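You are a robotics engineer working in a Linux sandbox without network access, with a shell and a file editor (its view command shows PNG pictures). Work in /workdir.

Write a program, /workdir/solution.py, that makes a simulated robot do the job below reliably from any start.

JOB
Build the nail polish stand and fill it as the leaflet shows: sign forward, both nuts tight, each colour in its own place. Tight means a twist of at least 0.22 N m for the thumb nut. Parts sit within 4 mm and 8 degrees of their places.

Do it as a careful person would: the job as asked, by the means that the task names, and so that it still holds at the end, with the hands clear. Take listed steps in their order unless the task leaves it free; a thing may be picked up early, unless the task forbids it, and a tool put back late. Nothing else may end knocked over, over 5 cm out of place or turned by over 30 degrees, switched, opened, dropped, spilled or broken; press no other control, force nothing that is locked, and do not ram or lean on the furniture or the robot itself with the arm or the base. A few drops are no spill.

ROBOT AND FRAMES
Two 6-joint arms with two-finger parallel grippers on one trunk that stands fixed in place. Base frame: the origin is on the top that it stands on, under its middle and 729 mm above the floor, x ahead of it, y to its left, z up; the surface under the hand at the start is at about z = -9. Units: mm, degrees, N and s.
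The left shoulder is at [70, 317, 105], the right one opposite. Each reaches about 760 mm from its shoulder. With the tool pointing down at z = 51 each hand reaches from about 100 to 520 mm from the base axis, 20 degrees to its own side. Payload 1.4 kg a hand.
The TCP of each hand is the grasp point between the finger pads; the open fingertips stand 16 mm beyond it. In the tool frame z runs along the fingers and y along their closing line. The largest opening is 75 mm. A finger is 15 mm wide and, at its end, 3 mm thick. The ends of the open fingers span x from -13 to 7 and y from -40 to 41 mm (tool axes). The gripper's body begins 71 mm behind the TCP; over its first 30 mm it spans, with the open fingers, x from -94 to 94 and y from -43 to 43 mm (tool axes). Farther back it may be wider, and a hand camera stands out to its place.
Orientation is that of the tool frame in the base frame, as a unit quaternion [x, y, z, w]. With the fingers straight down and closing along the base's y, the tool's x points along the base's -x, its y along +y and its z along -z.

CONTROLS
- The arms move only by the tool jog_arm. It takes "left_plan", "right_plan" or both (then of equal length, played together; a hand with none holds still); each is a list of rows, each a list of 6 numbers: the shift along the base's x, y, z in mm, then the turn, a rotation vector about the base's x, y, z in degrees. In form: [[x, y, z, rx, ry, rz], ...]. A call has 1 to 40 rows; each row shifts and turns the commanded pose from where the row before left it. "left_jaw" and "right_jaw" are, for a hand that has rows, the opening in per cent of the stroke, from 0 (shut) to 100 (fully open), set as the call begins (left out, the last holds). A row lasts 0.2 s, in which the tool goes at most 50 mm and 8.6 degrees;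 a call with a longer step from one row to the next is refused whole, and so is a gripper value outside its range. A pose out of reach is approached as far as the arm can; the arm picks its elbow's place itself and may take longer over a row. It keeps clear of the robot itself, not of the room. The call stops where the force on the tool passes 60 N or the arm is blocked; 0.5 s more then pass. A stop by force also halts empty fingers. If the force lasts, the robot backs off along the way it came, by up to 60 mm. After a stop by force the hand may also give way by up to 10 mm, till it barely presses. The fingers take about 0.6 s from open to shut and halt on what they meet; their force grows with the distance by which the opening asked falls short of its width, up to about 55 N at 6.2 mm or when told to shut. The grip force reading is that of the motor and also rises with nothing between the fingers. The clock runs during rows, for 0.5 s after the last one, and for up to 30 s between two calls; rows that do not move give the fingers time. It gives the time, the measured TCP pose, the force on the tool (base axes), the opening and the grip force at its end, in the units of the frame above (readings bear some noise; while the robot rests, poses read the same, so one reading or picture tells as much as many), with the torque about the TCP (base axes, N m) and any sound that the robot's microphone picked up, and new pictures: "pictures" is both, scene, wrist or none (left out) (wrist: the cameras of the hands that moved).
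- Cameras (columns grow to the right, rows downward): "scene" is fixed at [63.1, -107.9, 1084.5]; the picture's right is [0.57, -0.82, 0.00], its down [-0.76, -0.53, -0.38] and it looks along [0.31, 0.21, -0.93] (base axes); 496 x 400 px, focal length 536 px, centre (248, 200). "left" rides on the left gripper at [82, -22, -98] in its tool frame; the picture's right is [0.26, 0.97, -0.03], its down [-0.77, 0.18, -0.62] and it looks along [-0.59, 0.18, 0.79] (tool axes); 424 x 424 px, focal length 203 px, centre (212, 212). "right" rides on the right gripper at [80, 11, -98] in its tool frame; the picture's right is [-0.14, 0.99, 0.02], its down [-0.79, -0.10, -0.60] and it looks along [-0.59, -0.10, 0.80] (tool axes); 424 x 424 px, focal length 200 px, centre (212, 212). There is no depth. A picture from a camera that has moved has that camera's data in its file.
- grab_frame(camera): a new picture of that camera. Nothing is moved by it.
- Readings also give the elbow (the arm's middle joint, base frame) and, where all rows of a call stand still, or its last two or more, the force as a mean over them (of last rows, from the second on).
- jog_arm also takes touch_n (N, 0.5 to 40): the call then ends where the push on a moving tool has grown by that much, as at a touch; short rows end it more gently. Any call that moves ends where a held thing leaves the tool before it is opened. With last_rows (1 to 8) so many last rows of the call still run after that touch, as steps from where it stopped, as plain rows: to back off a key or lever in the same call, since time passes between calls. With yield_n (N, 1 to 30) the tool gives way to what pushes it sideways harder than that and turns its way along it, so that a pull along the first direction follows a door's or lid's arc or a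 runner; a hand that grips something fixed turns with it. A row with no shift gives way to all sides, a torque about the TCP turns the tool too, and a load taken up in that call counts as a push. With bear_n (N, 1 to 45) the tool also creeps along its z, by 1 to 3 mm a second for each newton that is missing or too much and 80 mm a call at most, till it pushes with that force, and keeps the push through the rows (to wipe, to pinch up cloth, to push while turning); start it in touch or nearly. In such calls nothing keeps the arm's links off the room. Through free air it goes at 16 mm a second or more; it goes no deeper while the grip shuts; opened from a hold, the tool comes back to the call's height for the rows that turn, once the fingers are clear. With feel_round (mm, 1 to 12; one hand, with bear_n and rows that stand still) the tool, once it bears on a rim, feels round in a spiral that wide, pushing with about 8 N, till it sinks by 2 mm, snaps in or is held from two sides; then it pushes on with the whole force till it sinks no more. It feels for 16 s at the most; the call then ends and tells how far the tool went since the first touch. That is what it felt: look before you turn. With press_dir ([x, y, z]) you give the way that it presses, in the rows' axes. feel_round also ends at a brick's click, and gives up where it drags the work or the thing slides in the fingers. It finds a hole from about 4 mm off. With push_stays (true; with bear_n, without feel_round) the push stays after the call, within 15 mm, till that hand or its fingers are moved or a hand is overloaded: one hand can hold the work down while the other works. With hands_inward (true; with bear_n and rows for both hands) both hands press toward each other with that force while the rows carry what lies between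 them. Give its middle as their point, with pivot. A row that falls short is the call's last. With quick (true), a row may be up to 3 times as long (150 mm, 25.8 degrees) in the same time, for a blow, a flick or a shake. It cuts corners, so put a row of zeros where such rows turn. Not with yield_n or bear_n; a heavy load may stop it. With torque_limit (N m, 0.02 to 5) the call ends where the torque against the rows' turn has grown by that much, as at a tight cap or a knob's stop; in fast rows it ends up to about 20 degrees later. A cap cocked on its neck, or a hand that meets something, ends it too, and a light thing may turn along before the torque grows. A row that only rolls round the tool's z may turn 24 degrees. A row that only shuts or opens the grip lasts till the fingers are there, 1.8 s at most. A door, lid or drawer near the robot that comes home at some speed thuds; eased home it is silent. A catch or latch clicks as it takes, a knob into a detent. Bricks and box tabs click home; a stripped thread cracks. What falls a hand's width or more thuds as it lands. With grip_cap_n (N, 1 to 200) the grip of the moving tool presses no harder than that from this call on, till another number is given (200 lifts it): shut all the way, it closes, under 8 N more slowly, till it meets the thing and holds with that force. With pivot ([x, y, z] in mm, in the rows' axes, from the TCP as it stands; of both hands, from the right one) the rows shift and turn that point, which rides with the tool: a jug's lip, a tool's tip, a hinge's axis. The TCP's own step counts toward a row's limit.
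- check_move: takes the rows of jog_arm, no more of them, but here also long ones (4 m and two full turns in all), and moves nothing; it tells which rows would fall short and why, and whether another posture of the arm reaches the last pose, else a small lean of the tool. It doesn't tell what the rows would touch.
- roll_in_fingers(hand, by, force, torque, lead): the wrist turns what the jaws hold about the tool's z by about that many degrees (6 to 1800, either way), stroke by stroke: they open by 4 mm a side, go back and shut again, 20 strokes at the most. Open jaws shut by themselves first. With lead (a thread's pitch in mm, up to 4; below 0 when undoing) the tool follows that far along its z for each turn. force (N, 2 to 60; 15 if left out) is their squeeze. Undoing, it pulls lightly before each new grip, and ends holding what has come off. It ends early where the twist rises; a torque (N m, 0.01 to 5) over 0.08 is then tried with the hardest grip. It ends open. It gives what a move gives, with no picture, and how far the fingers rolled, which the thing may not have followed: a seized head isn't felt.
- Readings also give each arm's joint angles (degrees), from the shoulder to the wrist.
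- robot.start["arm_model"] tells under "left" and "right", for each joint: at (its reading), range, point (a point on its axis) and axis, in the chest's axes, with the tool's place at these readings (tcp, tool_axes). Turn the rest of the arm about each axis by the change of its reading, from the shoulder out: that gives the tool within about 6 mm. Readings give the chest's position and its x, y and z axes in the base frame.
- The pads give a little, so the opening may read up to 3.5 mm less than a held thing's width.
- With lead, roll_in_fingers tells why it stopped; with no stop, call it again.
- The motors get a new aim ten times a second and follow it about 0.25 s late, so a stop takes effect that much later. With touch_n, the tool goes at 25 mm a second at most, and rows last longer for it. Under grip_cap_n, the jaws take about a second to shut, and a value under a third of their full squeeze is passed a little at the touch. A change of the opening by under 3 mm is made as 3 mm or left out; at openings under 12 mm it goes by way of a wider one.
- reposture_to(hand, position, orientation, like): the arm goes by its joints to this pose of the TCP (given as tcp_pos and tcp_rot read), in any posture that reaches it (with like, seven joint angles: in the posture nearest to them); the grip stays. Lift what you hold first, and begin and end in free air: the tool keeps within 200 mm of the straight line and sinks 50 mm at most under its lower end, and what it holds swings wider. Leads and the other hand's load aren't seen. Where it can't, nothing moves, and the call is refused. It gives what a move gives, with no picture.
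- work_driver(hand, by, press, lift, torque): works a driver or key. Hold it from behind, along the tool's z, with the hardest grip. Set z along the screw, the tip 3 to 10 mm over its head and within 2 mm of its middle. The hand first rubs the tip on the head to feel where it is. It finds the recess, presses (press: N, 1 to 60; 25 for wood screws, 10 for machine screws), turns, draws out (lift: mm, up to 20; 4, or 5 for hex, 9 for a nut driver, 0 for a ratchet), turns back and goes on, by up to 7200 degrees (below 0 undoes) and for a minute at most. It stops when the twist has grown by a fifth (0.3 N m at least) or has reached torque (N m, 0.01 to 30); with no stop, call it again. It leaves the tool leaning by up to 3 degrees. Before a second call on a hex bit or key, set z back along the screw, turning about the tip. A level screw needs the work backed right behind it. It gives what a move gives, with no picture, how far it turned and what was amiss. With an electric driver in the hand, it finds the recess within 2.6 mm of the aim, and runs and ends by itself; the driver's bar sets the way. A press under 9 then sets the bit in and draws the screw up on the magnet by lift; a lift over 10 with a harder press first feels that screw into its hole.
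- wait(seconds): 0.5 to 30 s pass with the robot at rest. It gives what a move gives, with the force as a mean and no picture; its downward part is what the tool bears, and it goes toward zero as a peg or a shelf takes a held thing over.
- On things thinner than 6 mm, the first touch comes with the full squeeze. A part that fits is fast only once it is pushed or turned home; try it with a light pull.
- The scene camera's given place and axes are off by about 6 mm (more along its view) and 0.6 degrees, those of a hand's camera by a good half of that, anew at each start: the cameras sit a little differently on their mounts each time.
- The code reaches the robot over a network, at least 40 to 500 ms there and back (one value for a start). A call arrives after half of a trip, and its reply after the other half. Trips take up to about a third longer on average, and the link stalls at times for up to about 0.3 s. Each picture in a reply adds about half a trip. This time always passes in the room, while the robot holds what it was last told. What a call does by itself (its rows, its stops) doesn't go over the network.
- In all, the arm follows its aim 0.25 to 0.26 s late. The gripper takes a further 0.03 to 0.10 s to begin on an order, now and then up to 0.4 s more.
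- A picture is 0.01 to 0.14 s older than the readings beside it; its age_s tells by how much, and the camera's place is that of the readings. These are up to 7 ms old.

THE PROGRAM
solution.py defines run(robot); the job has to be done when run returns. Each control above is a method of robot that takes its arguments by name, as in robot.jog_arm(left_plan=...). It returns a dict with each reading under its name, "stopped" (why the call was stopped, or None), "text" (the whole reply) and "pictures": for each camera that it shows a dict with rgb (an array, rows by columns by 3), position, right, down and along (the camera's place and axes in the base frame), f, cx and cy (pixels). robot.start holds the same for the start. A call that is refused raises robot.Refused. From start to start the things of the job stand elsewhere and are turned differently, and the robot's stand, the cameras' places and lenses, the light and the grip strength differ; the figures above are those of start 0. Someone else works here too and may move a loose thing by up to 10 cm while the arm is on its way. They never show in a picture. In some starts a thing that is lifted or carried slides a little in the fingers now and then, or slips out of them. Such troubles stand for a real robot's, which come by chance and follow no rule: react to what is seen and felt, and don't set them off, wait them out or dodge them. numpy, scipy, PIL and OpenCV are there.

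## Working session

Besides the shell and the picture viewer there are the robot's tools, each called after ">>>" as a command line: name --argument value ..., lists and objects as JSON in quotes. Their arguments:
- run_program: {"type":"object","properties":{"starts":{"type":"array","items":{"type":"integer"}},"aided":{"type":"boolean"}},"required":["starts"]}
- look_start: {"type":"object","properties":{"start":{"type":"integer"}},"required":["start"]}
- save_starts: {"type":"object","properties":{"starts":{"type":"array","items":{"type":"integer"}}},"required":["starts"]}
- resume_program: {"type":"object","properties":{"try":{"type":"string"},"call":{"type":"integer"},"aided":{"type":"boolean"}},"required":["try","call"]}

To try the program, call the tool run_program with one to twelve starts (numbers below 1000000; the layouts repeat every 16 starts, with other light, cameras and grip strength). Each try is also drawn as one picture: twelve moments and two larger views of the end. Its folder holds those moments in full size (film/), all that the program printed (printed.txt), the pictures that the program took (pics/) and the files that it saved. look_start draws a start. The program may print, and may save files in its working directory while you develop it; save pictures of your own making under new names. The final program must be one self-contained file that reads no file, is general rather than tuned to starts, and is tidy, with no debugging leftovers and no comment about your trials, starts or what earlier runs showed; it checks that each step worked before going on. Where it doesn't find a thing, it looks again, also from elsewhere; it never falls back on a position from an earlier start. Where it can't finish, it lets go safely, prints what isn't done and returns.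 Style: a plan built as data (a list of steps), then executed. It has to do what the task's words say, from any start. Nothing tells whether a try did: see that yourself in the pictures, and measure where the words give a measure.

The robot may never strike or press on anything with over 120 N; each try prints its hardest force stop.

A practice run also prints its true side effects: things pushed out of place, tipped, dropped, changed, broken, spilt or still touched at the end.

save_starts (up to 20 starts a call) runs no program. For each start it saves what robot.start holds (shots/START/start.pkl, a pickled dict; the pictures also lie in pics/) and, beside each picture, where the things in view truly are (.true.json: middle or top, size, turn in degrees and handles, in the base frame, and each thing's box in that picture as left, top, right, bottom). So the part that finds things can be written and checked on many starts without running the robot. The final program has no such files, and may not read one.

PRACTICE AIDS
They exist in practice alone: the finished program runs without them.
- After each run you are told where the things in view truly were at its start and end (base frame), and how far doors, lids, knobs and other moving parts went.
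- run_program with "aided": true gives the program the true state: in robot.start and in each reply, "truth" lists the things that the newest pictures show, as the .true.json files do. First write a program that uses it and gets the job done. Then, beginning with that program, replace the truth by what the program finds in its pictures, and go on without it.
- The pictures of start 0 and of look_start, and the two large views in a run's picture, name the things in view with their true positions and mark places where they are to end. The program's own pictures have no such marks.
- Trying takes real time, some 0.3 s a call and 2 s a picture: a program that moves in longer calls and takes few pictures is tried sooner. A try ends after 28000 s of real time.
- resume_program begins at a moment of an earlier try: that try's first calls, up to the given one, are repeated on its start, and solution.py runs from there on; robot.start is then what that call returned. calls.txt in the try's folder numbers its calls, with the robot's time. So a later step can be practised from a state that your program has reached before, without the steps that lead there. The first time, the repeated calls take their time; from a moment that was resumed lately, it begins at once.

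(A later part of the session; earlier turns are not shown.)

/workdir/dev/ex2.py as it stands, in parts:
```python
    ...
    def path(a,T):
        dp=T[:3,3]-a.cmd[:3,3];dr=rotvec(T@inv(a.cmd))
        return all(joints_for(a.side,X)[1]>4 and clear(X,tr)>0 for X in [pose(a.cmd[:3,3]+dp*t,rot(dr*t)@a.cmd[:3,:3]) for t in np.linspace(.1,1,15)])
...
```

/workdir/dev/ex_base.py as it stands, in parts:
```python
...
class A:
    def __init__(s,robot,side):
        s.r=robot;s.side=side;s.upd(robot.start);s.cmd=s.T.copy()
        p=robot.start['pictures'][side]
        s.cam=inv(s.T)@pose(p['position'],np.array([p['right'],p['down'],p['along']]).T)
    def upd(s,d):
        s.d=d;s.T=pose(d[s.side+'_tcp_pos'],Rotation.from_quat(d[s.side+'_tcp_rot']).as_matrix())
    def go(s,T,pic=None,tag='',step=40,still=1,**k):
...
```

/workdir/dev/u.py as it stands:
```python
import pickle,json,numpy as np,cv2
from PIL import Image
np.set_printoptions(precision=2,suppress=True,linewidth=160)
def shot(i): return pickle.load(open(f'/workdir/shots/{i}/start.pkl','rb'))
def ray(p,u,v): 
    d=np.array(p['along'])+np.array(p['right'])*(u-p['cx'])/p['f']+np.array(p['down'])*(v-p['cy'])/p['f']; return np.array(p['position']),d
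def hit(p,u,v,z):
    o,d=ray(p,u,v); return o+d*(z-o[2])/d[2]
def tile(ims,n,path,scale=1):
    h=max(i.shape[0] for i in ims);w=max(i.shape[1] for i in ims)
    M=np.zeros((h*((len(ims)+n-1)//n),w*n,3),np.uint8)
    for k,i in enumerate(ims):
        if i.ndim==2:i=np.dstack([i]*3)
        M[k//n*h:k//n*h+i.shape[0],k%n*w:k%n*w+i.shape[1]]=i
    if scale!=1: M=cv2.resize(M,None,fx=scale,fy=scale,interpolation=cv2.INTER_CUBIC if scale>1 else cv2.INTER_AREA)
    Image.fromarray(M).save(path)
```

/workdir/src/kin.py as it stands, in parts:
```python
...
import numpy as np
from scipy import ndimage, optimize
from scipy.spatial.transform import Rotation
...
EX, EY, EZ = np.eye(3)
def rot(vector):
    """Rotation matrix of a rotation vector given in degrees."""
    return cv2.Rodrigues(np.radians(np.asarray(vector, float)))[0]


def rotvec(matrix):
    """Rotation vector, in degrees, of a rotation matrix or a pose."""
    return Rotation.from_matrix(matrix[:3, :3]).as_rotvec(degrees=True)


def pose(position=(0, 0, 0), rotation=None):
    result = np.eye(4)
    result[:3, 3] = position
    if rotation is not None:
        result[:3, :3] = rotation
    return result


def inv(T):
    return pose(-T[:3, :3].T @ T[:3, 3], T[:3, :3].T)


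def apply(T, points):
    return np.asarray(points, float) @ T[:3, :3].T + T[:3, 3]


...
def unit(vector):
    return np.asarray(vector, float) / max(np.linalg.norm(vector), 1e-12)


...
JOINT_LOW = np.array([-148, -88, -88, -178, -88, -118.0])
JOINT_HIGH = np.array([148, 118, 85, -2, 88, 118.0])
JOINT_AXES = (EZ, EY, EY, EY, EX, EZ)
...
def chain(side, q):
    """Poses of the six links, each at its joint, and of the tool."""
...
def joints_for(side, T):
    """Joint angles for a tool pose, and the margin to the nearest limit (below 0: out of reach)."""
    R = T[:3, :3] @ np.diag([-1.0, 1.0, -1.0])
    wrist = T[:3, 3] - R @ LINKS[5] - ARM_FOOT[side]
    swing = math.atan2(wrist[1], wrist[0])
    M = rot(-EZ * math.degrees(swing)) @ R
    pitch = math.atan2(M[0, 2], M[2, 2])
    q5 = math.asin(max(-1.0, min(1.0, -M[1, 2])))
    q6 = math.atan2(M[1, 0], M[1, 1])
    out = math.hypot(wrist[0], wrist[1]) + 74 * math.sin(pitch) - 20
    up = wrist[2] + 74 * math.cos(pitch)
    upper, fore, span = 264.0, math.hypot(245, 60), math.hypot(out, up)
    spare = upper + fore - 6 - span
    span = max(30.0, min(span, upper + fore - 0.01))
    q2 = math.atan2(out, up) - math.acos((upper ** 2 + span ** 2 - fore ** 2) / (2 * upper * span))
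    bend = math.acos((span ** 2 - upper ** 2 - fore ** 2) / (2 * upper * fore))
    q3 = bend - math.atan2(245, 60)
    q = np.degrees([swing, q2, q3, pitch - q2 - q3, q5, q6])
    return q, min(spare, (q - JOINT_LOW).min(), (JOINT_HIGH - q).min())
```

>>> run_program --starts '[0,5,2]' --aided true

```text
start 0: the program ran to its end; ended at 208 s after 67 calls; force stops 0; side effects: none; picture: runs/005_start0/film.png
truly, at the start (base frame, mm): stepped side middle [385.0, 261.0, 85.0], turned 12.0 degrees; stepped side middle [424.0, 255.0, 85.0], turned 6.0 degrees; polish shelf middle [303.0, -195.0, 18.0], turned 98.0 degrees; polish shelf middle [383.0, -162.0, 18.0], turned 95.0 degrees; polish shelf middle [473.0, -143.0, 18.0], turned -82.0 degrees; header sign middle [545.0, -130.0, 34.0], turned -89.0 degrees; display polish bottle middle [393.0, 384.0, 37.0], turned 37.0 degrees; display polish bottle middle [327.0, 475.0, 37.0], turned 44.0 degrees; display polish bottle middle [358.0, 523.0, 37.0], turned 131.0 degrees; display polish bottle middle [236.0, 484.0, 37.0], turned 154.0 degrees; display polish bottle middle [323.0, 433.0, 37.0], turned -95.0 degrees; display polish bottle middle [117.0, 440.0, 37.0], turned 28.0 degrees; display polish bottle middle [396.0, 479.0, 37.0], turned -54.0 degrees; display polish bottle middle [114.0, 395.0, 37.0], turned -89.0 degrees; display polish bottle middle [245.0, 559.0, 37.0], turned 115.0 degrees; display polish bottle middle [281.0, 419.0, 37.0], turned 127.0 degrees
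truly, at the end (base frame, mm): stepped side middle [385.0, 261.0, 85.0], turned 12.0 degrees; stepped side middle [424.0, 255.0, 85.0], turned 6.0 degrees; polish shelf middle [303.0, -195.0, 18.0], turned 98.0 degrees; polish shelf middle [383.0, -162.0, 18.0], turned 95.0 degrees; polish shelf middle [473.0, -143.0, 18.0], turned -82.0 degrees; header sign middle [545.0, -130.0, 34.0], turned -89.0 degrees; display polish bottle middle [393.0, 384.0, 37.0], turned 37.0 degrees; display polish bottle middle [327.0, 475.0, 37.0], turned 44.0 degrees; display polish bottle middle [358.0, 523.0, 37.0], turned 131.0 degrees; display polish bottle middle [236.0, 484.0, 37.0], turned 154.0 degrees; display polish bottle middle [323.0, 433.0, 37.0], turned -95.0 degrees; display polish bottle middle [117.0, 440.0, 37.0], turned 28.0 degrees; display polish bottle middle [396.0, 479.0, 37.0], turned -54.0 degrees; display polish bottle middle [114.0, 395.0, 37.0], turned -89.0 degrees; display polish bottle middle [245.0, 559.0, 37.0], turned 115.0 degrees; display polish bottle middle [281.0, 419.0, 37.0], turned 127.0 degrees

start 5: the program ran to its end; ended at 196 s after 67 calls; force stops 0; side effects: none; picture: runs/005_start5/film.png
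truly, at the start (base frame, mm): stepped side middle [440.0, 62.0, 87.0], turned -12.0 degrees; stepped side middle [520.0, 51.0, 87.0], turned -12.0 degrees; polish shelf middle [229.0, -306.0, 21.0], turned 83.0 degrees; polish shelf middle [304.0, -344.0, 21.0], turned 70.0 degrees; polish shelf middle [375.0, -345.0, 21.0], turned 72.0 degrees; header sign middle [453.0, -346.0, 36.0], turned 70.0 degrees; display polish bottle middle [528.0, 168.0, 40.0], turned -57.0 degrees; display polish bottle middle [349.0, 300.0, 40.0], turned 128.0 degrees; display polish bottle middle [512.0, 208.0, 40.0], turned 175.0 degrees; display polish bottle middle [469.0, 182.0, 40.0], turned -152.0 degrees; display polish bottle middle [289.0, 321.0, 40.0], turned 119.0 degrees; display polish bottle middle [453.0, 396.0, 40.0], turned 30.0 degrees; display polish bottle middle [444.0, 282.0, 40.0], turned -119.0 degrees; display polish bottle middle [527.0, 295.0, 40.0], turned 13.0 degrees; display polish bottle middle [417.0, 324.0, 40.0], turned -42.0 degrees; display polish bottle middle [495.0, 380.0, 40.0], turned -150.0 degrees
truly, at the end (base frame, mm): stepped side middle [440.0, 62.0, 87.0], turned -12.0 degrees; stepped side middle [520.0, 51.0, 87.0], turned -12.0 degrees; polish shelf middle [229.0, -306.0, 21.0], turned 83.0 degrees; polish shelf middle [304.0, -344.0, 21.0], turned 70.0 degrees; polish shelf middle [375.0, -345.0, 21.0], turned 72.0 degrees; header sign middle [453.0, -346.0, 36.0], turned 70.0 degrees; display polish bottle middle [528.0, 168.0, 40.0], turned -57.0 degrees; display polish bottle middle [349.0, 300.0, 40.0], turned 128.0 degrees; display polish bottle middle [512.0, 208.0, 40.0], turned 175.0 degrees; display polish bottle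 middle [469.0, 182.0, 40.0], turned -152.0 degrees; display polish bottle middle [289.0, 321.0, 40.0], turned 119.0 degrees; display polish bottle middle [453.0, 396.0, 40.0], turned 30.0 degrees; display polish bottle middle [444.0, 282.0, 40.0], turned -119.0 degrees; display polish bottle middle [527.0, 295.0, 40.0], turned 13.0 degrees; display polish bottle middle [417.0, 324.0, 40.0], turned -42.0 degrees; display polish bottle middle [495.0, 380.0, 40.0], turned -150.0 degrees

start 2: the program ran to its end; ended at 151 s after 67 calls; force stops 0; side effects: none; picture: runs/005_start2/film.png
truly, at the start (base frame, mm): stepped side middle [425.0, 160.0, 89.0], turned -1.0 degrees; stepped side middle [464.0, 157.0, 89.0], turned -5.0 degrees; polish shelf middle [248.0, -273.0, 23.0], turned 79.0 degrees; polish shelf middle [339.0, -264.0, 23.0], turned 90.0 degrees; polish shelf middle [397.0, -281.0, 23.0], turned 87.0 degrees; header sign middle [474.0, -249.0, 38.0], turned 84.0 degrees; display polish bottle middle [203.0, 467.0, 42.0], turned -100.0 degrees; display polish bottle middle [327.0, 371.0, 42.0], turned 144.0 degrees; display polish bottle middle [241.0, 400.0, 42.0], turned 133.0 degrees; display polish bottle middle [197.0, 396.0, 42.0], turned 66.0 degrees; display polish bottle middle [325.0, 412.0, 42.0], turned 108.0 degrees; display polish bottle middle [430.0, 439.0, 42.0], turned -79.0 degrees; display polish bottle middle [378.0, 489.0, 42.0], turned -1.0 degrees; display polish bottle middle [397.0, 340.0, 42.0], turned -164.0 degrees; display polish bottle middle [495.0, 375.0, 42.0], turned 99.0 degrees; display polish bottle middle [374.0, 409.0, 42.0], turned -38.0 degrees
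truly, at the end (base frame, mm): stepped side middle [425.0, 160.0, 89.0], turned -1.0 degrees; stepped side middle [464.0, 157.0, 89.0], turned -5.0 degrees; polish shelf middle [248.0, -273.0, 23.0], turned 79.0 degrees; polish shelf middle [339.0, -264.0, 23.0], turned 90.0 degrees; polish shelf middle [397.0, -281.0, 23.0], turned 87.0 degrees; header sign middle [474.0, -249.0, 38.0], turned 84.0 degrees; display polish bottle middle [203.0, 467.0, 42.0], turned -100.0 degrees; display polish bottle middle [327.0, 371.0, 42.0], turned 144.0 degrees; display polish bottle middle [241.0, 400.0, 42.0], turned 133.0 degrees; display polish bottle middle [197.0, 396.0, 42.0], turned 66.0 degrees; display polish bottle middle [325.0, 412.0, 42.0], turned 108.0 degrees; display polish bottle middle [430.0, 439.0, 42.0], turned -79.0 degrees; display polish bottle middle [378.0, 489.0, 42.0], turned -1.0 degrees; display polish bottle middle [397.0, 340.0, 42.0], turned -164.0 degrees; display polish bottle middle [495.0, 375.0, 42.0], turned 99.0 degrees; display polish bottle middle [374.0, 409.0, 42.0], turned -38.0 degrees
```

```bash
ls /workdir/runs
```

```text
002_start1
004_start0
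005_start0
005_start2
005_start5
```

```bash
cd /workdir/dev && cat > sfm.py <<'E'
import sys;sys.path.insert(0,'../src')
from u import *
from kin import *
def cam_of(p): 
    R=np.array([p['right'],p['down'],p['along']]).T;U,_,V=np.linalg.svd(R);return pose(p['position'],U@V)
def load(run):
    L=pickle.load(open(f'../runs/{run}/log.pkl','rb'));V=[]
    for e in L:
        d=e['d'];s=e['side']
        if d.get('pictures') and s in d['pictures']:
            p=d['pictures'][s];T=pose(d[s+'_tcp_pos'],Rotation.from_quat(d[s+'_tcp_rot']).as_matrix())
            V.append(dict(side=s,rgb=p['rgb'],f=p['f'],C=cam_of(p),T=T,cmd=e['cmd'],truth=d.get('truth'),w=d[s+'_width']))
    return V
def skew(v):
    z=np.zeros(len(v));return np.array([[z,-v[:,2],v[:,1]],[v[:,2],z,-v[:,0]],[-v[:,1],v[:,0],z]]).transpose(2,0,1)
def tracks(V):
    sift=cv2.SIFT_create(1500,contrastThreshold=0.02,enable_precise_upscale=True)
    for s in('left','right'):
        G=np.array([v['rgb'].max(2) for v in V if v['side']==s]);m=(np.percentile(G,80,axis=0)<95).astype(np.uint8)
        m=cv2.dilate(m,np.ones((13,13),np.uint8))
        for v in V:
            if v['side']==s:
                k,d=sift.detectAndCompute(cv2.cvtColor(v['rgb'],cv2.COLOR_RGB2GRAY),(1-m)*255)
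                v['x']=(np.array([a.pt for a in k])+.5-212)/v['f'];v['d']=np.sqrt(d/d.sum(1,keepdims=True))
    par={}
    def find(a):
        while par.setdefault(a,a)!=a:a=par[a]
        return a
    for i,a in enumerate(V):
        for j,b in enumerate(V[:i]):
            if a['C'][:3,2]@b['C'][:3,2]<0.2:continue
            S=a['d']@b['d'].T;n=S.argmax(1);best=S.max(1);ok=S.argmax(0)[n]==np.arange(len(n));S[np.arange(len(n)),n]=0
            ok&=(1-best)<0.6*(1-S.max(1));ia=np.where(ok)[0];ib=n[ia]
            ra=np.c_[a['x'][ia],np.ones(len(ia))]@a['C'][:3,:3].T;rb=np.c_[b['x'][ib],np.ones(len(ia))]@b['C'][:3,:3].T
            ra/=np.linalg.norm(ra,axis=1)[:,None];rb/=np.linalg.norm(rb,axis=1)[:,None]
            ok=np.abs(np.cross(ra,rb)@unit(a['C'][:3,3]-b['C'][:3,3]))<0.15;ia=ia[ok];ib=ib[ok]
            if len(ia)<15:continue
            E,inl=cv2.findEssentialMat(a['x'][ia],b['x'][ib],np.eye(3),cv2.USAC_MAGSAC,0.99,0.8/200)
            if E is None or inl.sum()<13:continue
            for p,q in zip(ia[inl[:,0]>0],ib[inl[:,0]>0]):par[find((i,p))]=find((j,q))
    G={}
    for k in list(par):G.setdefault(find(k),[]).append(k)
    obs=[];n=0
    for g in G.values():
        if len({i for i,_ in g})==len(g) and len(g)>=3:
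            obs+=[(i,n,*V[i]['x'][p]) for i,p in g];n+=1
    return np.array(obs)
def ba(V,obs,Cs,prior,sig=(10,4),it=30,c0=8):
    ci=obs[:,0].astype(int);pi=obs[:,1].astype(int);x=obs[:,2:];n=pi.max()+1;m=len(V);f=np.array([v['f'] for v in V])[ci]
    Cs=np.array(Cs);first=np.unique(pi,return_index=True)[1]
    O=Cs[ci[first],:3,3].copy();B=Cs[ci[first],:3,:3].copy();P=np.c_[x[first],np.full(n,.3)]
    for k in range(it):
        c=max(0.5,c0*0.8**k)
        R=Cs[ci,:3,:3];b=(O[pi]-Cs[ci,:3,3])/300
        W=np.einsum('nij,nj->ni',B[pi],np.c_[P[pi,:2],np.ones(len(pi))])+b*P[pi,2:]
        X=np.einsum('nji,nj->ni',R,W);z=np.maximum(X[:,2],.05);r=(X[:,:2]/z[:,None]-x)*f[:,None]
        D=np.zeros((len(z),2,3));D[:,0,0]=D[:,1,1]=1/z;D[:,:,2]=-X[:,:2]/z[:,None]**2;D=D@R.transpose(0,2,1)*f[:,None,None]
        Jp=D@np.concatenate([B[pi][:,:,:2],b[:,:,None]],2)
        Jc=np.concatenate([-D*P[pi,2][:,None,None]/300,D@skew(W)*np.pi/180],2)
        e=np.linalg.norm(r,axis=1);w=1/(1+(e/c)**2)**2/c**2
        Hp=np.zeros((n,3,3));np.add.at(Hp,pi,w[:,None,None]*Jp.transpose(0,2,1)@Jp);Hp+=np.eye(3)*1;Hi=np.linalg.inv(Hp)
        gp=np.zeros((n,3));np.add.at(gp,pi,w[:,None]*np.einsum('nij,ni->nj',Jp,r))
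        if k<3: 
            w=np.ones(len(w));Hp=np.zeros((n,3,3));np.add.at(Hp,pi,Jp.transpose(0,2,1)@Jp);gp=np.zeros((n,3));np.add.at(gp,pi,np.einsum('nij,ni->nj',Jp,r));P-=np.einsum('nij,nj->ni',np.linalg.inv(Hp+np.eye(3)*10),gp);continue
        H=np.zeros((m,6,6));np.add.at(H,ci,w[:,None,None]*Jc.transpose(0,2,1)@Jc);g=np.zeros((m,6));np.add.at(g,ci,w[:,None]*np.einsum('nij,ni->nj',Jc,r))
        Wm=np.zeros((m,n,6,3));Wm[ci,pi]=w[:,None,None]*Jc.transpose(0,2,1)@Jp
        A=(Wm@Hi[None]).transpose(0,2,1,3).reshape(m*6,n*3);W2=Wm.transpose(0,2,1,3).reshape(m*6,n*3)
        from scipy.linalg import block_diag
        S=block_diag(*H)-A@W2.T;g=g.ravel()-A@gp.ravel()
        pw=np.tile(np.repeat(1/np.array(sig,float)**2,3),m);pr=np.concatenate([np.r_[C[:3,3]-Q[:3,3],rotvec(C@inv(Q))] for C,Q in zip(Cs,prior)])
        d=-np.linalg.solve(S+np.diag(pw),g+pw*pr)
        P-=np.einsum('nij,nj->ni',Hi,gp+(W2.T@d).reshape(n,3))
        for i,dd in enumerate(d.reshape(m,6)):Cs[i]=pose(Cs[i,:3,3]+dd[:3],rot(dd[3:])@Cs[i,:3,:3])
    print('obs',len(e),'pts',n,'med',np.median(e),'inl',(e<1).mean(),'per',np.bincount(ci[e<1],minlength=m))
    rr=np.linalg.norm(x,axis=1);rad=(r*x).sum(1)/rr
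    print('radial',[round(np.median(rad[(rr>a)&(rr<a+.2)&(e<1.5)]),3) for a in np.arange(0,1.2,.2)])
    return Cs,S,(O,B,P,e)
if __name__=='__main__':
    run=sys.argv[1];V=load(run);obs=tracks(V);C0=[v['C'] for v in V]
    Cs,S,_=ba(V,obs,C0,C0,it=40)
    for v,C in zip(V,Cs):v['Cs']=C;del v['d']
    pickle.dump((V,obs,S),open(f'{run}.sfm','wb'))
E
for r in 005_start0 005_start5 005_start2; do time python3 sfm.py $r; done
```

```text
obs 4242 pts 883 med 0.1940705628270828 inl 0.8076379066478077 per [ 22  64  68  24  13  18  56  26  71 130 153 146 147  28  87 137 103  18 186 122 124 146  79 118 104  93 122 120  86 124  46  57  88 158  85  33   0  11   0
  17   0   0   7   4  12   1   7  46   0   0   5   6   2   4  18  15   0   1  18  24   4   0   3   0  19   0]
radial [np.float64(-0.0), np.float64(0.0), np.float64(0.003), np.float64(-0.007), np.float64(0.003), np.float64(-0.002)]
obs 2876 pts 647 med 0.16695112846450932 inl 0.8299721835883171 per [ 48  36  29  79   1  50 100  45  40 125  22   0 113   0  60 130   2  73 118   0  70  99   0  34 119  76  37  60  44  62 125   2  23 105 128  75   6  14  11
  13  11   6   2   4   3   4  13   6   4  12   2  23   5   0  40  12  24  16   0  14   2   0   0   7   0   3]
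radial [np.float64(-0.0), np.float64(-0.001), np.float64(0.005), np.float64(-0.003), np.float64(0.005), np.float64(0.015)]
obs 950 pts 272 med 0.12635356800958847 inl 0.8873684210526316 per [  3   0   0  21   0 110 102 101   4  25  12   0  38   0  15  55   0   0   0   0   0   0  10   7  11   0   0   0   0   0   0   0  12  12   9   0   0   0  10
   0   0   0   5   1  11  13   0   0   8   1   4   5  13  16  31  19  29  10  16  24  10  21   1  26  17   5]
radial [np.float64(-0.004), np.float64(-0.0), np.float64(-0.004), np.float64(-0.001), np.float64(0.003), np.float64(0.0)]
real	0m5.231s
user	0m8.338s
sys	0m0.457s

real	0m5.008s
user	0m7.958s
sys	0m0.468s

real	0m3.516s
user	0m5.026s
sys	0m0.480s
```

```bash
cd /workdir/dev && cat > fitk.py <<'E'
from sfm import *
def tau(side,q):
    F=chain(side,q)
    ms=[(1,[0,0,130],1.47),(2,[120,0,55],.98),(3,[55,0,-60],.47),(4,[0,0,-35],.4),(5,[0,0,-90],.6)]
    t=np.zeros(6)
    for j in range(6):
        ax=F[j][:3,:3]@JOINT_AXES[j]
        for k,c,m in ms:
            if k>=j:t[j]+=np.cross(apply(F[k],c)-F[j][:3,3],[0,0,-9.81*m])@ax/1000
    return t
def fit(run,side,terms,show=False,nmin=25):
    V,obs,S=pickle.load(open(f'{run}.sfm','rb'))
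    cnt=np.bincount(obs[:,0].astype(int),minlength=len(V))
    V=[v for v,c in zip(V,cnt) if v['side']==side and c>nmin]
    Q=np.array([joints_for(side,v['T'])[0] for v in V]);Tq=np.array([tau(side,q) for q in Q]);Qc=np.array([joints_for(side,v['cmd'])[0] for v in V])
    M=inv(V[0]['T'])@V[0]['C']
    B={'one':np.ones_like(Q),'tau':Tq,'sgn':np.tanh(Tq/.1),'q':np.radians(Q-[0,20,0,-30,0,0]),'sin':np.sin(np.radians(Q)),'cos':np.cos(np.radians(Q)),'lag':Qc-Q}
    def res(x,raw=False):
        G=pose(x[:3],rot(x[3:6]));Cm=pose(x[7:10],rot(x[10:13]))
        dq=sum(B[t]*x[13+6*i:19+6*i] for i,t in enumerate(terms))
        r=[]
        for v,q in zip(V,Q+dq):
            C=G@chain(side,q)[-1]@M@Cm;C[:3,3]=(C[:3,3]-[300,200,100])*(1+x[6]/100)+[300,200,100]
            r.append(np.r_[v['Cs'][:3,3]-C[:3,3],rotvec(v['Cs']@inv(C))*4])
        return np.array(r)/[1,1,1,4,4,4] if raw else np.r_[np.ravel(r),x[:6]/[30,30,30,5,5,5],x[6:13]/[30,10,10,10,1,1,1],x[13:]/5]
    o=optimize.least_squares(res,np.zeros(13+6*len(terms)),loss='soft_l1',f_scale=.5,max_nfev=25)
    r=res(o.x,True);print(run,side,len(V),terms,'med',np.median(np.abs(r),0));print('  G',o.x[:7],'cam',o.x[7:13])
    for i,t in enumerate(terms):print('  ',t,o.x[13+6*i:19+6*i])
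    if show: print(np.c_[r,Tq[:,1:]])
if __name__=='__main__':
  for run in('005_start0','005_start5'):
    for terms in([],['one'],['one','tau'],['one','tau','sgn'],['one','tau','q'],['one','tau','lag'],['one','tau','sin','cos']):
        fit(run,'left',terms)
E
python3 fitk.py
```

```text
005_start0 left 32 [] med [1.34 1.14 1.18 1.18 0.35 0.77]
  G [-3.49  2.14  4.82  0.49  0.15 -0.26 -1.02] cam [-3.49 -5.15  0.12  0.7  -0.12 -0.8 ]
005_start0 left 32 ['one'] med [0.41 0.69 0.36 0.09 0.09 0.12]
  G [11.02  3.52 -2.12  0.39 -2.68 -0.29 -0.73] cam [ 0.54 -2.52 -2.03  0.24 -0.12 -0.14]
   one [ 0.94  1.13  0.32  0.79 -3.18  0.97]
005_start0 left 32 ['one', 'tau'] med [0.25 0.46 0.33 0.07 0.08 0.1 ]
  G [10.99  2.88 -0.31  0.3  -2.83 -0.29 -0.93] cam [ 0.63 -3.27 -1.63  0.13 -0.07 -0.11]
   one [ 0.97  0.98 -0.17  0.56 -3.12  0.97]
   tau [0.   0.1  0.13 0.27 0.63 0.  ]
005_start0 left 32 ['one', 'tau', 'sgn'] med [0.22 0.68 0.36 0.06 0.06 0.11]
  G [10.87  2.92  0.67  0.29 -2.84 -0.29 -1.05] cam [ 0.51 -3.33 -1.62  0.14 -0.05 -0.09]
   one [ 0.98  0.79  0.17  0.31 -3.14  0.95]
   tau [ 0.    0.05  0.06  0.3   0.65 -0.  ]
   sgn [-0.    0.3   0.17  0.07  0.01  0.  ]
005_start0 left 32 ['one', 'tau', 'q'] med [0.25 0.56 0.35 0.05 0.09 0.09]
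  G [10.49  3.33  0.42  0.35 -2.87 -0.25 -1.32] cam [ 0.67 -3.98 -1.79  0.15 -0.08 -0.11]
   one [ 0.97  1.9  -0.74  0.21 -3.18  0.9 ]
   tau [0.   0.02 0.2  0.51 1.53 0.  ]
   q [ 0.03  0.79  0.26  0.4   0.5  -0.09]
005_start0 left 32 ['one', 'tau', 'lag'] med [0.31 0.47 0.31 0.07 0.08 0.1 ]
  G [11.34  2.82 -0.13  0.29 -2.87 -0.3  -0.95] cam [ 0.8  -3.2  -1.82  0.17 -0.08 -0.12]
   one [ 1.    0.96 -0.11  0.44 -3.15  0.93]
   tau [0.   0.09 0.13 0.34 0.66 0.  ]
   lag [-0.   -0.01  0.    0.   -0.    0.  ]
005_start0 left 32 ['one', 'tau', 'sin', 'cos'] med [0.29 0.65 0.25 0.06 0.07 0.08]
  G [10.55  3.21  0.74  0.33 -2.96 -0.33 -1.26] cam [ 0.67 -3.92 -1.77  0.14 -0.06 -0.09]
   one [ 0.88 -1.81  0.4  -0.37 -3.14  0.8 ]
   tau [-0.    0.15  0.1   0.6   1.18 -0.  ]
   sin [-0.14 -1.3   0.04  0.14  0.24 -0.23]
   cos [ 0.2   2.61 -0.48  0.6  -0.11  0.09]
005_start5 left 29 [] med [0.44 1.7  2.   0.28 0.6  0.69]
  G [  0.75 -18.7    8.4   -1.35   0.65   1.89  -0.17] cam [ 9.41  1.33 -0.27  0.32 -2.23  2.49]
005_start5 left 29 ['one'] med [0.39 0.63 0.43 0.07 0.12 0.13]
  G [-2.82 -6.82  1.    1.31  0.33  1.48 -1.3 ] cam [ 1.69  0.05 -1.76  0.28  0.07  0.1 ]
   one [ 1.13  0.09  0.33 -1.72 -2.99 -2.95]
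005_start5 left 29 ['one', 'tau'] med [0.36 0.57 0.38 0.07 0.09 0.14]
  G [-1.9  -7.51  1.81  1.22  0.12  1.39 -1.23] cam [ 1.74 -0.36 -1.39  0.22  0.06  0.1 ]
   one [ 1.24 -0.21  1.59 -2.08 -3.03 -2.97]
   tau [-0.    0.04 -0.17  0.42  0.43  0.  ]
005_start5 left 29 ['one', 'tau', 'sgn'] med [0.3  0.55 0.4  0.06 0.08 0.14]
  G [-2.05 -7.12  2.13  1.25  0.14  1.4  -1.22] cam [ 1.65 -0.46 -1.25  0.23  0.06  0.1 ]
   one [ 1.21 -0.09  0.71 -2.63 -3.03 -2.93]
   tau [-0.    0.04 -0.13  0.32  0.59 -0.  ]
   sgn [-0.   -0.09  0.71  0.57 -0.07  0.  ]
005_start5 left 29 ['one', 'tau', 'q'] med [0.32 0.55 0.45 0.07 0.1  0.14]
  G [-2.57 -7.19  4.04  1.12 -0.1   1.38 -1.55] cam [ 1.79 -0.66 -1.27  0.15  0.04  0.09]
   one [ 1.1  -0.62  1.46 -2.58 -3.05 -2.95]
   tau [-0.    0.16 -0.14  0.76  1.85 -0.  ]
   q [-0.22 -0.69  0.26  0.64  0.57  0.1 ]
005_start5 left 29 ['one', 'tau', 'lag'] med [0.3  0.7  0.58 0.06 0.08 0.14]
  G [-1.87 -7.12  1.79  1.24  0.09  1.41 -1.07] cam [ 1.63 -0.39 -1.38  0.21  0.05  0.09]
   one [ 1.25 -0.14  1.59 -2.13 -3.06 -2.95]
   tau [-0.    0.04 -0.16  0.43  0.42  0.  ]
   lag [-0.29 -0.06 -0.04  0.03 -0.06 -0.01]
005_start5 left 29 ['one', 'tau', 'sin', 'cos'] med [0.31 0.56 0.51 0.07 0.07 0.09]
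  G [-4.83 -6.91  4.01  1.12 -0.09  0.96 -1.63] cam [ 1.7  -0.46 -1.55  0.12  0.07  0.11]
   one [ 0.39 -1.15  1.78 -2.27 -2.54 -2.98]
   tau [-0.    0.18 -0.21  0.83  2.24  0.  ]
   sin [-0.96 -1.02  0.34  0.94  0.89  0.13]
   cos [ 0.98  0.7   0.1   0.06 -0.6   0.02]
```

```bash
cd /workdir
cat > src/calib.py <<'E'


# ---------------------------------------------------------------- where the hands truly are

SIDES = ("left", "right")
LINK_MASSES = ((1, (0, 0, 130), 1.47), (2, (120, 0, 55), 0.98), (3, (55, 0, -60), 0.47),
               (4, (0, 0, -35), 0.4), (5, (0, 0, -90), 0.6))
SLACK_SIGMA = np.array([0.6, 0.6, 0.6, 0.15, 0.15, 0.15])


def cross(a, b):
    a, b = np.asarray(a, float), np.asarray(b, float)
    return a[..., [1, 2, 0]] * b[..., [2, 0, 1]] - a[..., [2, 0, 1]] * b[..., [1, 2, 0]]


def nudged(T, step):
    """A pose shifted and turned about its own origin."""
    return pose(T[:3, 3] + step[:3], rot(step[3:]) @ T[:3, :3])


def difference(A, B):
    """The step that takes pose B to pose A."""
    return np.r_[A[:3, 3] - B[:3, 3], rotvec(A[:3, :3] @ B[:3, :3].T)]


def twists(centre, axes=np.eye(3)):
    """Twists about the base origin (columns) of shifts along the axes and turns about centre."""
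    J = np.zeros((6, 6))
    J[:3, :3] = axes
    J[3:, 3:] = np.radians(axes)
    J[:3, 3:] = cross(centre, J[3:, 3:].T).T
    return J


def read_pose(reply, side):
    return pose(reply[side + "_tcp_pos"], Rotation.from_quat(reply[side + "_tcp_rot"]).as_matrix())


def camera_pose(picture):
    U, _, V = np.linalg.svd(np.array([picture["right"], picture["down"], picture["along"]], float).T)
    return pose(picture["position"], U @ V)


class Calibration:
    """An arm's errors: joint zeros, sag and play under its own weight, and its camera's mount."""

    SIGMA = np.array([1.0, 1.5, 2, 3, 3, 3, 0.05, 0.05, 0.2, 0.3, 0.15, 0.15, 0.15, 0.1, 3, 3, 3, 0.3, 0.3, 0.3])

    def __init__(self, side, start):
        self.side = side
        self.joint = np.r_[np.zeros(6), 0.06, 0.06, 0.3, 0.4, 0.15, 0.15, 0.1, 0.05]
        self.mount = inv(read_pose(start, side)) @ camera_pose(start["pictures"][side])
        self.slack = np.zeros(6)

    def step(self, change):
        self.joint = self.joint + change[:14]
        self.mount = nudged(self.mount, change[14:])

    def _terms(self, q):
        frames = chain(self.side, q)
        points = np.array([F[:3, 3] for F in frames[:6]])
        axes = np.array([F[:3, :3] @ axis for F, axis in zip(frames, JOINT_AXES)])
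        torque = np.zeros(6)
        for link, centre, mass in LINK_MASSES:
            lever = apply(frames[link], centre) - points[:link + 1]
            torque[:link + 1] += (cross(lever, -0.00981 * mass * EZ) * axes[:link + 1]).sum(1)
        basis = np.hstack([np.eye(6), np.diag(torque)[:, 1:5], np.diag(np.tanh(torque / 0.1))[:, 1:5]])
        return basis, np.radians(np.vstack([cross(points, axes).T, axes.T]))

    def tool(self, q, slack=None):
        """The true tool pose at these joint readings, and its twists by the joint terms."""
        basis, screws = self._terms(q)
        T = chain(self.side, q + basis @ self.joint)[-1]
        return nudged(T, self.slack if slack is None else slack), screws @ basis

    def true_joints(self, q):
        return q + self._terms(q)[0] @ self.joint

    def readings_for(self, T):
        """The joint readings at which the tool truly has this pose, and their margin to the limits."""
        true, spare = joints_for(self.side, nudged(T, -self.slack))
        q = true - self._terms(true - self.joint[:6])[0] @ self.joint
        return q, min(spare, (q - JOINT_LOW).min(), (JOINT_HIGH - q).min())


class Shot:
    """A hand camera's picture with the readings of both arms."""

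    def __init__(self, reply, side, calibrations):
        picture = reply["pictures"][side]
        self.side, self.calibrations = side, calibrations
        self.rgb = np.ascontiguousarray(picture["rgb"], np.uint8)
        self.f = float(picture["f"])
        self.centre = np.array([picture["cx"], picture["cy"]]) - 0.5
        self.q = {s: joints_for(s, read_pose(reply, s))[0] for s in SIDES}
        self.width = {s: reply[s + "_width"] for s in SIDES}
        self.slack = {s: np.zeros(6) for s in SIDES}
        self.maps = {}
        self.refresh()

    def refresh(self, sides=SIDES):
        self.tool = getattr(self, "tool", {})
        self.tool.update({s: self.calibrations[s].tool(self.q[s], self.slack[s]) for s in sides})
        self.camera = self.tool[self.side][0] @ self.calibrations[self.side].mount

    def project(self, points):
        local = (np.asarray(points, float) - self.camera[:3, 3]) @ self.camera[:3, :3]
        return local[..., :2] / np.maximum(local[..., 2:], 1e-3) * self.f + self.centre

    def rays(self, pixels):
        flat = (np.asarray(pixels, float) - self.centre) / self.f
        return np.concatenate([flat, np.ones_like(flat[..., :1])], -1) @ self.camera[:3, :3].T

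    def inside(self, pixels, border=3):
        return ((pixels >= border) & (pixels <= np.array(self.rgb.shape[1::-1]) - 1 - border)).all(-1)


def feature_tracks(shots, features, tolerance):
    """Rows (shot, track, x, y) of picture features that several shots show."""
    parent = {}

    def root(key):
        while parent.setdefault(key, key) != key:
            key = parent[key]
        return key

    rays = [shot.rays(pixels) for shot, (pixels, _) in zip(shots, features)]
    rays = [(r / np.linalg.norm(r, axis=1, keepdims=True)).astype(np.float32) for r in rays]
    flat = [(pixels - shot.centre) / shot.f for shot, (pixels, _) in zip(shots, features)]
    for i, a in enumerate(shots):
        for j, b in enumerate(shots[:i]):
            if a.camera[:3, 2] @ b.camera[:3, 2] < 0.1 or min(len(flat[i]), len(flat[j])) < 10:
                continue
            normal = cross(unit(a.camera[:3, 3] - b.camera[:3, 3]), rays[i]).astype(np.float32)
            alike = (features[i][1] @ features[j][1].T) * (np.abs(normal @ rays[j].T) < tolerance)
            own, other, best = np.arange(len(alike)), alike.argmax(1), alike.max(1)
            mutual = alike.argmax(0)[other] == own
            alike[own, other] = 0
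            own = own[mutual & (best > 0.9) & (1 - best < 0.6 * (1 - alike.max(1)))]
            if tolerance > 0.05:
                if len(own) < 14:
                    continue
                matrix, kept = cv2.findEssentialMat(flat[i][own], flat[j][other[own]], np.eye(3),
                                                    cv2.USAC_MAGSAC, 0.99, 0.004)
                if matrix is None or kept.sum() < 12:
                    continue
                own = own[kept[:, 0] > 0]
            for k in own:
                parent[root((i, k))] = root((j, other[k]))
    groups = {}
    for key in list(parent):
        groups.setdefault(root(key), []).append(key)
    groups = [g for g in groups.values() if len({i for i, _ in g}) == len(g)]
    return np.array([(i, n, *flat[i][k]) for n, g in enumerate(groups) for i, k in g]).reshape(-1, 4)


class Bundle:
    """Feature tracks as evidence on the poses of the cameras that saw them."""

    def __init__(self, shots, tracks):
        self.shots = shots
        self.shot, self.point, self.seen = tracks[:, 0].astype(int), tracks[:, 1].astype(int), tracks[:, 2:]
        first = np.unique(self.point, return_index=True)[1]
        self.anchor = self.shot[first][self.point]
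        self.place = np.c_[self.seen[first], np.full(len(first), 0.3)]
        self.f = np.array([s.f for s in shots])[self.shot]
        self.error = np.zeros(len(tracks))

    def _linearise(self):
        cameras = np.array([s.camera for s in self.shots])
        R, B = cameras[self.shot, :3, :3], cameras[self.anchor, :3, :3]
        offset = (cameras[self.anchor, :3, 3] - cameras[self.shot, :3, 3]) / 300
        place = self.place[self.point]
        ray = np.einsum("nij,nj->ni", B[:, :, :2], place[:, :2]) + B[:, :, 2] + offset * place[:, 2:]
        local = np.einsum("nji,nj->ni", R, ray)
        depth = np.maximum(local[:, 2:], 0.05)
        miss = (local[:, :2] / depth - self.seen) * self.f[:, None]
        D = R.transpose(0, 2, 1)[:, :2] - (local[:, :2] / depth)[:, :, None] * R[:, None, :, 2]
        D = D * (self.f / depth[:, 0])[:, None, None]
        by_point = D @ np.concatenate([B[:, :, :2], offset[:, :, None]], 2)
        nearness = place[:, 2:] / 300
        by_camera = np.concatenate([-D * nearness[:, None],
                                    cross(D, (ray + cameras[self.shot, :3, 3] * nearness)[:, None])], 2)
        return miss, by_point, by_camera

    def equations(self, scale):
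        """Normal equations in the cameras' twists, with the points solved for and taken out."""
        count, views = len(self.place), len(self.shots)

        def total(index, size, terms):
            out = np.zeros((size,) + terms.shape[1:])
            np.add.at(out, index, terms)
            return out

        for reach in (30, 3, 1):
            miss, by_point, by_camera = self._linearise()
            self.error = np.linalg.norm(miss, axis=1)
            weight = (1 / (1 + (self.error / scale / reach) ** 2) / (1.5 * scale))[:, None, None] ** 2
            point_t = weight * by_point.transpose(0, 2, 1)
            inverse = np.linalg.inv(total(self.point, count, point_t @ by_point) + 0.1 * np.eye(3))
            slope = total(self.point, count, point_t @ miss[:, :, None])
            self.place -= (inverse @ slope)[:, :, 0]
        camera_t = weight * by_camera.transpose(0, 2, 1)
        mixed = np.zeros((views, count, 6, 3))
        mixed[self.shot, self.point] = camera_t @ by_point
        reduced = (mixed @ inverse).transpose(0, 2, 1, 3).reshape(views * 6, -1)
        H = linalg.block_diag(*total(self.shot, views, camera_t @ by_camera))
        g = total(self.shot, views, camera_t @ miss[:, :, None]).ravel()
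        return H - reduced @ mixed.transpose(0, 2, 1, 3).reshape(views * 6, -1).T, g - reduced @ slope.ravel()

    def points(self):
        """The well-fitting tracked points that are near."""
        first = np.unique(self.point, return_index=True)[1]
        good = (np.bincount(self.point, self.error < 0.7) >= 3) & (self.place[:, 2] > 0.3)
        cameras = np.array([s.camera for s in self.shots])[self.anchor[first][good]]
        local = np.c_[self.place[good, :2], np.ones(good.sum())] * 300 / self.place[good, 2:]
        return np.einsum("nij,nj->ni", cameras[:, :3, :3], local) + cameras[:, :3, 3]
E
sed -i 's/from scipy import ndimage, optimize/from scipy import linalg, ndimage, optimize, spatial/; s/    return q, min(spare, (q - JOINT_LOW).min(), (JOINT_HIGH - q).min())/    return q, spare/; s/and the margin to the nearest limit (below 0: out of reach)/and how much farther the arm could stretch/' src/kin.py
cd dev; cat > cal0.py <<'E'
from u import *
exec(open('../src/kin.py').read()+open('../src/calib.py').read())
import sys
def calib(run):
    L=pickle.load(open(f'../runs/{run}/log.pkl','rb'));st=shot(int(run.split('start')[1]))
    cal={s:Calibration(s,st) for s in SIDES}
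    S=[Shot(e['d'],e['side'],cal) for e in L if e['d'].get('pictures')]
    sift=cv2.SIFT_create(700,contrastThreshold=0.02,enable_precise_upscale=True);F=[];M={}
    for s in SIDES:
        G=np.array([v.rgb.max(2) for v in S if v.side==s]);m=(np.percentile(G,80,axis=0)<95).astype(np.uint8);M[s]=cv2.dilate(m,np.ones((13,13),np.uint8))
    for v in S:
        k,d=sift.detectAndCompute(cv2.cvtColor(v.rgb,cv2.COLOR_RGB2GRAY),(1-M[v.side])*255);F.append((np.array([a.pt for a in k]),np.sqrt(d/d.sum(1,keepdims=True))))
    n=40+6*len(S);dev=np.zeros(n);pw=1/np.r_[Calibration.SIGMA,Calibration.SIGMA,np.tile(SLACK_SIGMA,len(S))]**2
    for tol,scales in((.2,(10,7,5,3,2,1.5,1,1)),(.012,(1.5,1,.7,.5,.5,.5))):
        B=Bundle(S,feature_tracks(S,F,tol))
        for sc in scales:
            H,g=B.equations(sc);J=np.zeros((6*len(S),n))
            for i,v in enumerate(S):
                o=20*SIDES.index(v.side);T,Jt=v.tool[v.side]
                J[6*i:6*i+6,o:o+14]=Jt;J[6*i:6*i+6,o+14:o+20]=twists(v.camera[:3,3],T[:3,:3]);J[6*i:6*i+6,40+6*i:46+6*i]=twists(T[:3,3])
            A=J.T@H@J+np.diag(pw);d=-np.linalg.solve(A,J.T@g+pw*dev);dev+=d
            for k,s in enumerate(SIDES):cal[s].step(d[20*k:20*k+20])
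            for i,v in enumerate(S):v.slack[v.side]+=d[40+6*i:46+6*i];v.refresh()
        print(len(B.error),np.median(B.error),(B.error<1).mean())
    print(cal['left'].joint,dev[14:20]);print(cal['right'].joint,dev[34:40]);print('sd',np.sqrt(np.diag(np.linalg.inv(A)))[:40],'slack',dev[40:].reshape(-1,6).std(0))
    return cal,S,B,L[0]['d'].get('truth')
if __name__=='__main__':
  for run in sys.argv[1:]:
    cal,S,B,tr=calib(run);pickle.dump(([dict(rgb=v.rgb,f=v.f,C=v.camera,side=v.side) for v in S],tr,B.points()),open(run+'.cal','wb'))
E
time python3 cal0.py 005_start0 005_start5 005_start2
```

```text
7183 0.3101658784345535 0.8398997633300849
8680 0.35167681982909915 0.7889400921658987
[ 0.9   0.67  0.11  0.48 -3.23  1.01  0.04  0.05  0.37  0.55  0.31  0.15  0.12  0.11] [ 3.91 -0.39  0.35  0.   -0.01  0.09]
[ 0.07 -0.21  0.51  0.14 -0.07 -0.42  0.07  0.05  0.28  0.51  0.15  0.15  0.21  0.11] [ 5.63  0.01  0.44  0.22 -0.03  0.03]
sd [0.09 0.11 0.33 0.17 0.05 0.29 0.02 0.03 0.08 0.17 0.04 0.15 0.06 0.06 0.32 0.71 0.54 0.05 0.05 0.28 0.07 0.23 0.37 0.22 0.05 0.29 0.01 0.04 0.1  0.21 0.15
 0.15 0.07 0.06 0.35 0.71 0.62 0.05 0.06 0.29] slack [0.18 0.27 0.17 0.08 0.06 0.12]
4791 0.2708170567852022 0.8426215821331664
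6646 0.37168840233304434 0.7565452904002408
[ 0.51 -0.21 -0.25 -1.99 -3.04 -3.07  0.05  0.06  0.36  0.65  0.15  0.15  0.21  0.03] [ 1.52  1.09  1.35 -0.19  0.15 -0.08]
[ 0.12  0.18 -0.85 -0.46 -1.9   0.16  0.06  0.05  0.32  0.29  0.15  0.15  0.11  0.02] [ 3.11 -1.09 -3.2  -0.22 -0.03  0.02]
sd [0.1  0.22 0.35 0.2  0.05 0.29 0.01 0.04 0.08 0.19 0.15 0.15 0.11 0.05 0.3  0.69 0.55 0.05 0.05 0.29 0.09 0.25 0.4  0.26 0.05 0.3  0.02 0.05 0.11 0.2  0.15
 0.15 0.15 0.06 0.37 0.73 0.71 0.05 0.07 0.29] slack [0.18 0.26 0.17 0.04 0.05 0.1 ]
2563 0.22324586959533027 0.8837300039016778
4679 0.3537251630589007 0.7730284248771105
[-0.5  -0.25  0.15  0.7   0.6  -3.49  0.07  0.08  0.47  0.42  0.07  0.15  0.14  0.08] [-3.48  1.55  2.22  0.09  0.11  0.01]
[-0.27  0.28 -0.43  1.28  1.31  1.39  0.05  0.06  0.46  0.4   0.03  0.15  0.15  0.06] [ 2.77 -3.34  0.06  0.    0.11  0.12]
sd [0.11 0.16 0.38 0.24 0.07 0.3  0.02 0.04 0.12 0.24 0.05 0.15 0.13 0.06 0.39 0.71 0.84 0.06 0.07 0.29 0.09 0.18 0.41 0.25 0.06 0.3  0.01 0.05 0.1  0.2  0.07
 0.15 0.11 0.06 0.38 0.73 0.75 0.05 0.07 0.29] slack [0.16 0.18 0.14 0.05 0.04 0.09]
real	0m20.102s
user	0m34.950s
sys	0m0.721s
```

```bash
cd /workdir/dev && cat >> u.py <<'E'
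def proj(v,P):
    L=(P-v['C'][:3,3])@v['C'][:3,:3];return L[...,:2]/np.maximum(L[...,2:],1e-3)*v['f']+211.5
def ortho(V,o,a,b,ra,rb,s=5,n=1,skip=0,grid=10,both=False):
    o,a,b=map(np.array,(o,a,b));A,B=np.meshgrid(np.arange(ra[0],ra[1],1/s),np.arange(rb[1],rb[0],-1/s));P=o+A[...,None]*a+B[...,None]*b
    nn=np.cross(a,b);sc=[]
    for v in V:
        p=P[::20,::20];uv=proj(v,p);d=v['C'][:3,3]-p;r=np.linalg.norm(d,axis=-1);c=d@nn/r
        if both:c=abs(c)
        sc.append((((uv>0)&(uv<[424,215])).all(-1)).mean()**3*np.mean(c/r**2))
    ims=[cv2.remap(V[i]['rgb'],proj(V[i],P).astype(np.float32),None,cv2.INTER_CUBIC) for i in np.argsort(sc)[::-1][skip:skip+n]]
    im=np.median(ims,0).astype(np.uint8)
    for x in range(int(np.ceil(ra[0]/grid))*grid,ra[1],grid):
        c=int((x-ra[0])*s);im[::6,c]=(0,255,255);cv2.putText(im,str(x),(c+1,10),0,.35,(0,0,255))
    for y in range(int(np.ceil(rb[0]/grid+.01))*grid,rb[1],grid):
        c=int((rb[1]-y)*s);im[c,::6]=(0,255,255);cv2.putText(im,str(y),(0,c-1),0,.35,(0,0,255))
    return im
E
python3 - <<'E'
from cal0 import *
ims=[]
for run in('005_start0','005_start5'):
    V,tr,P=pickle.load(open(run+'.cal','rb'))
    t=tr[0];R=rot(EZ*t['yaw']);c=np.array(t['centre'])-[0,0,82]
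    ims.append(ortho(V,c-3*R[:,0],-R[:,1],EZ,(-90,90),(-5,175),4.5))
tile(ims,2,'../v/a.png')
E
```

```text
(no output)
```

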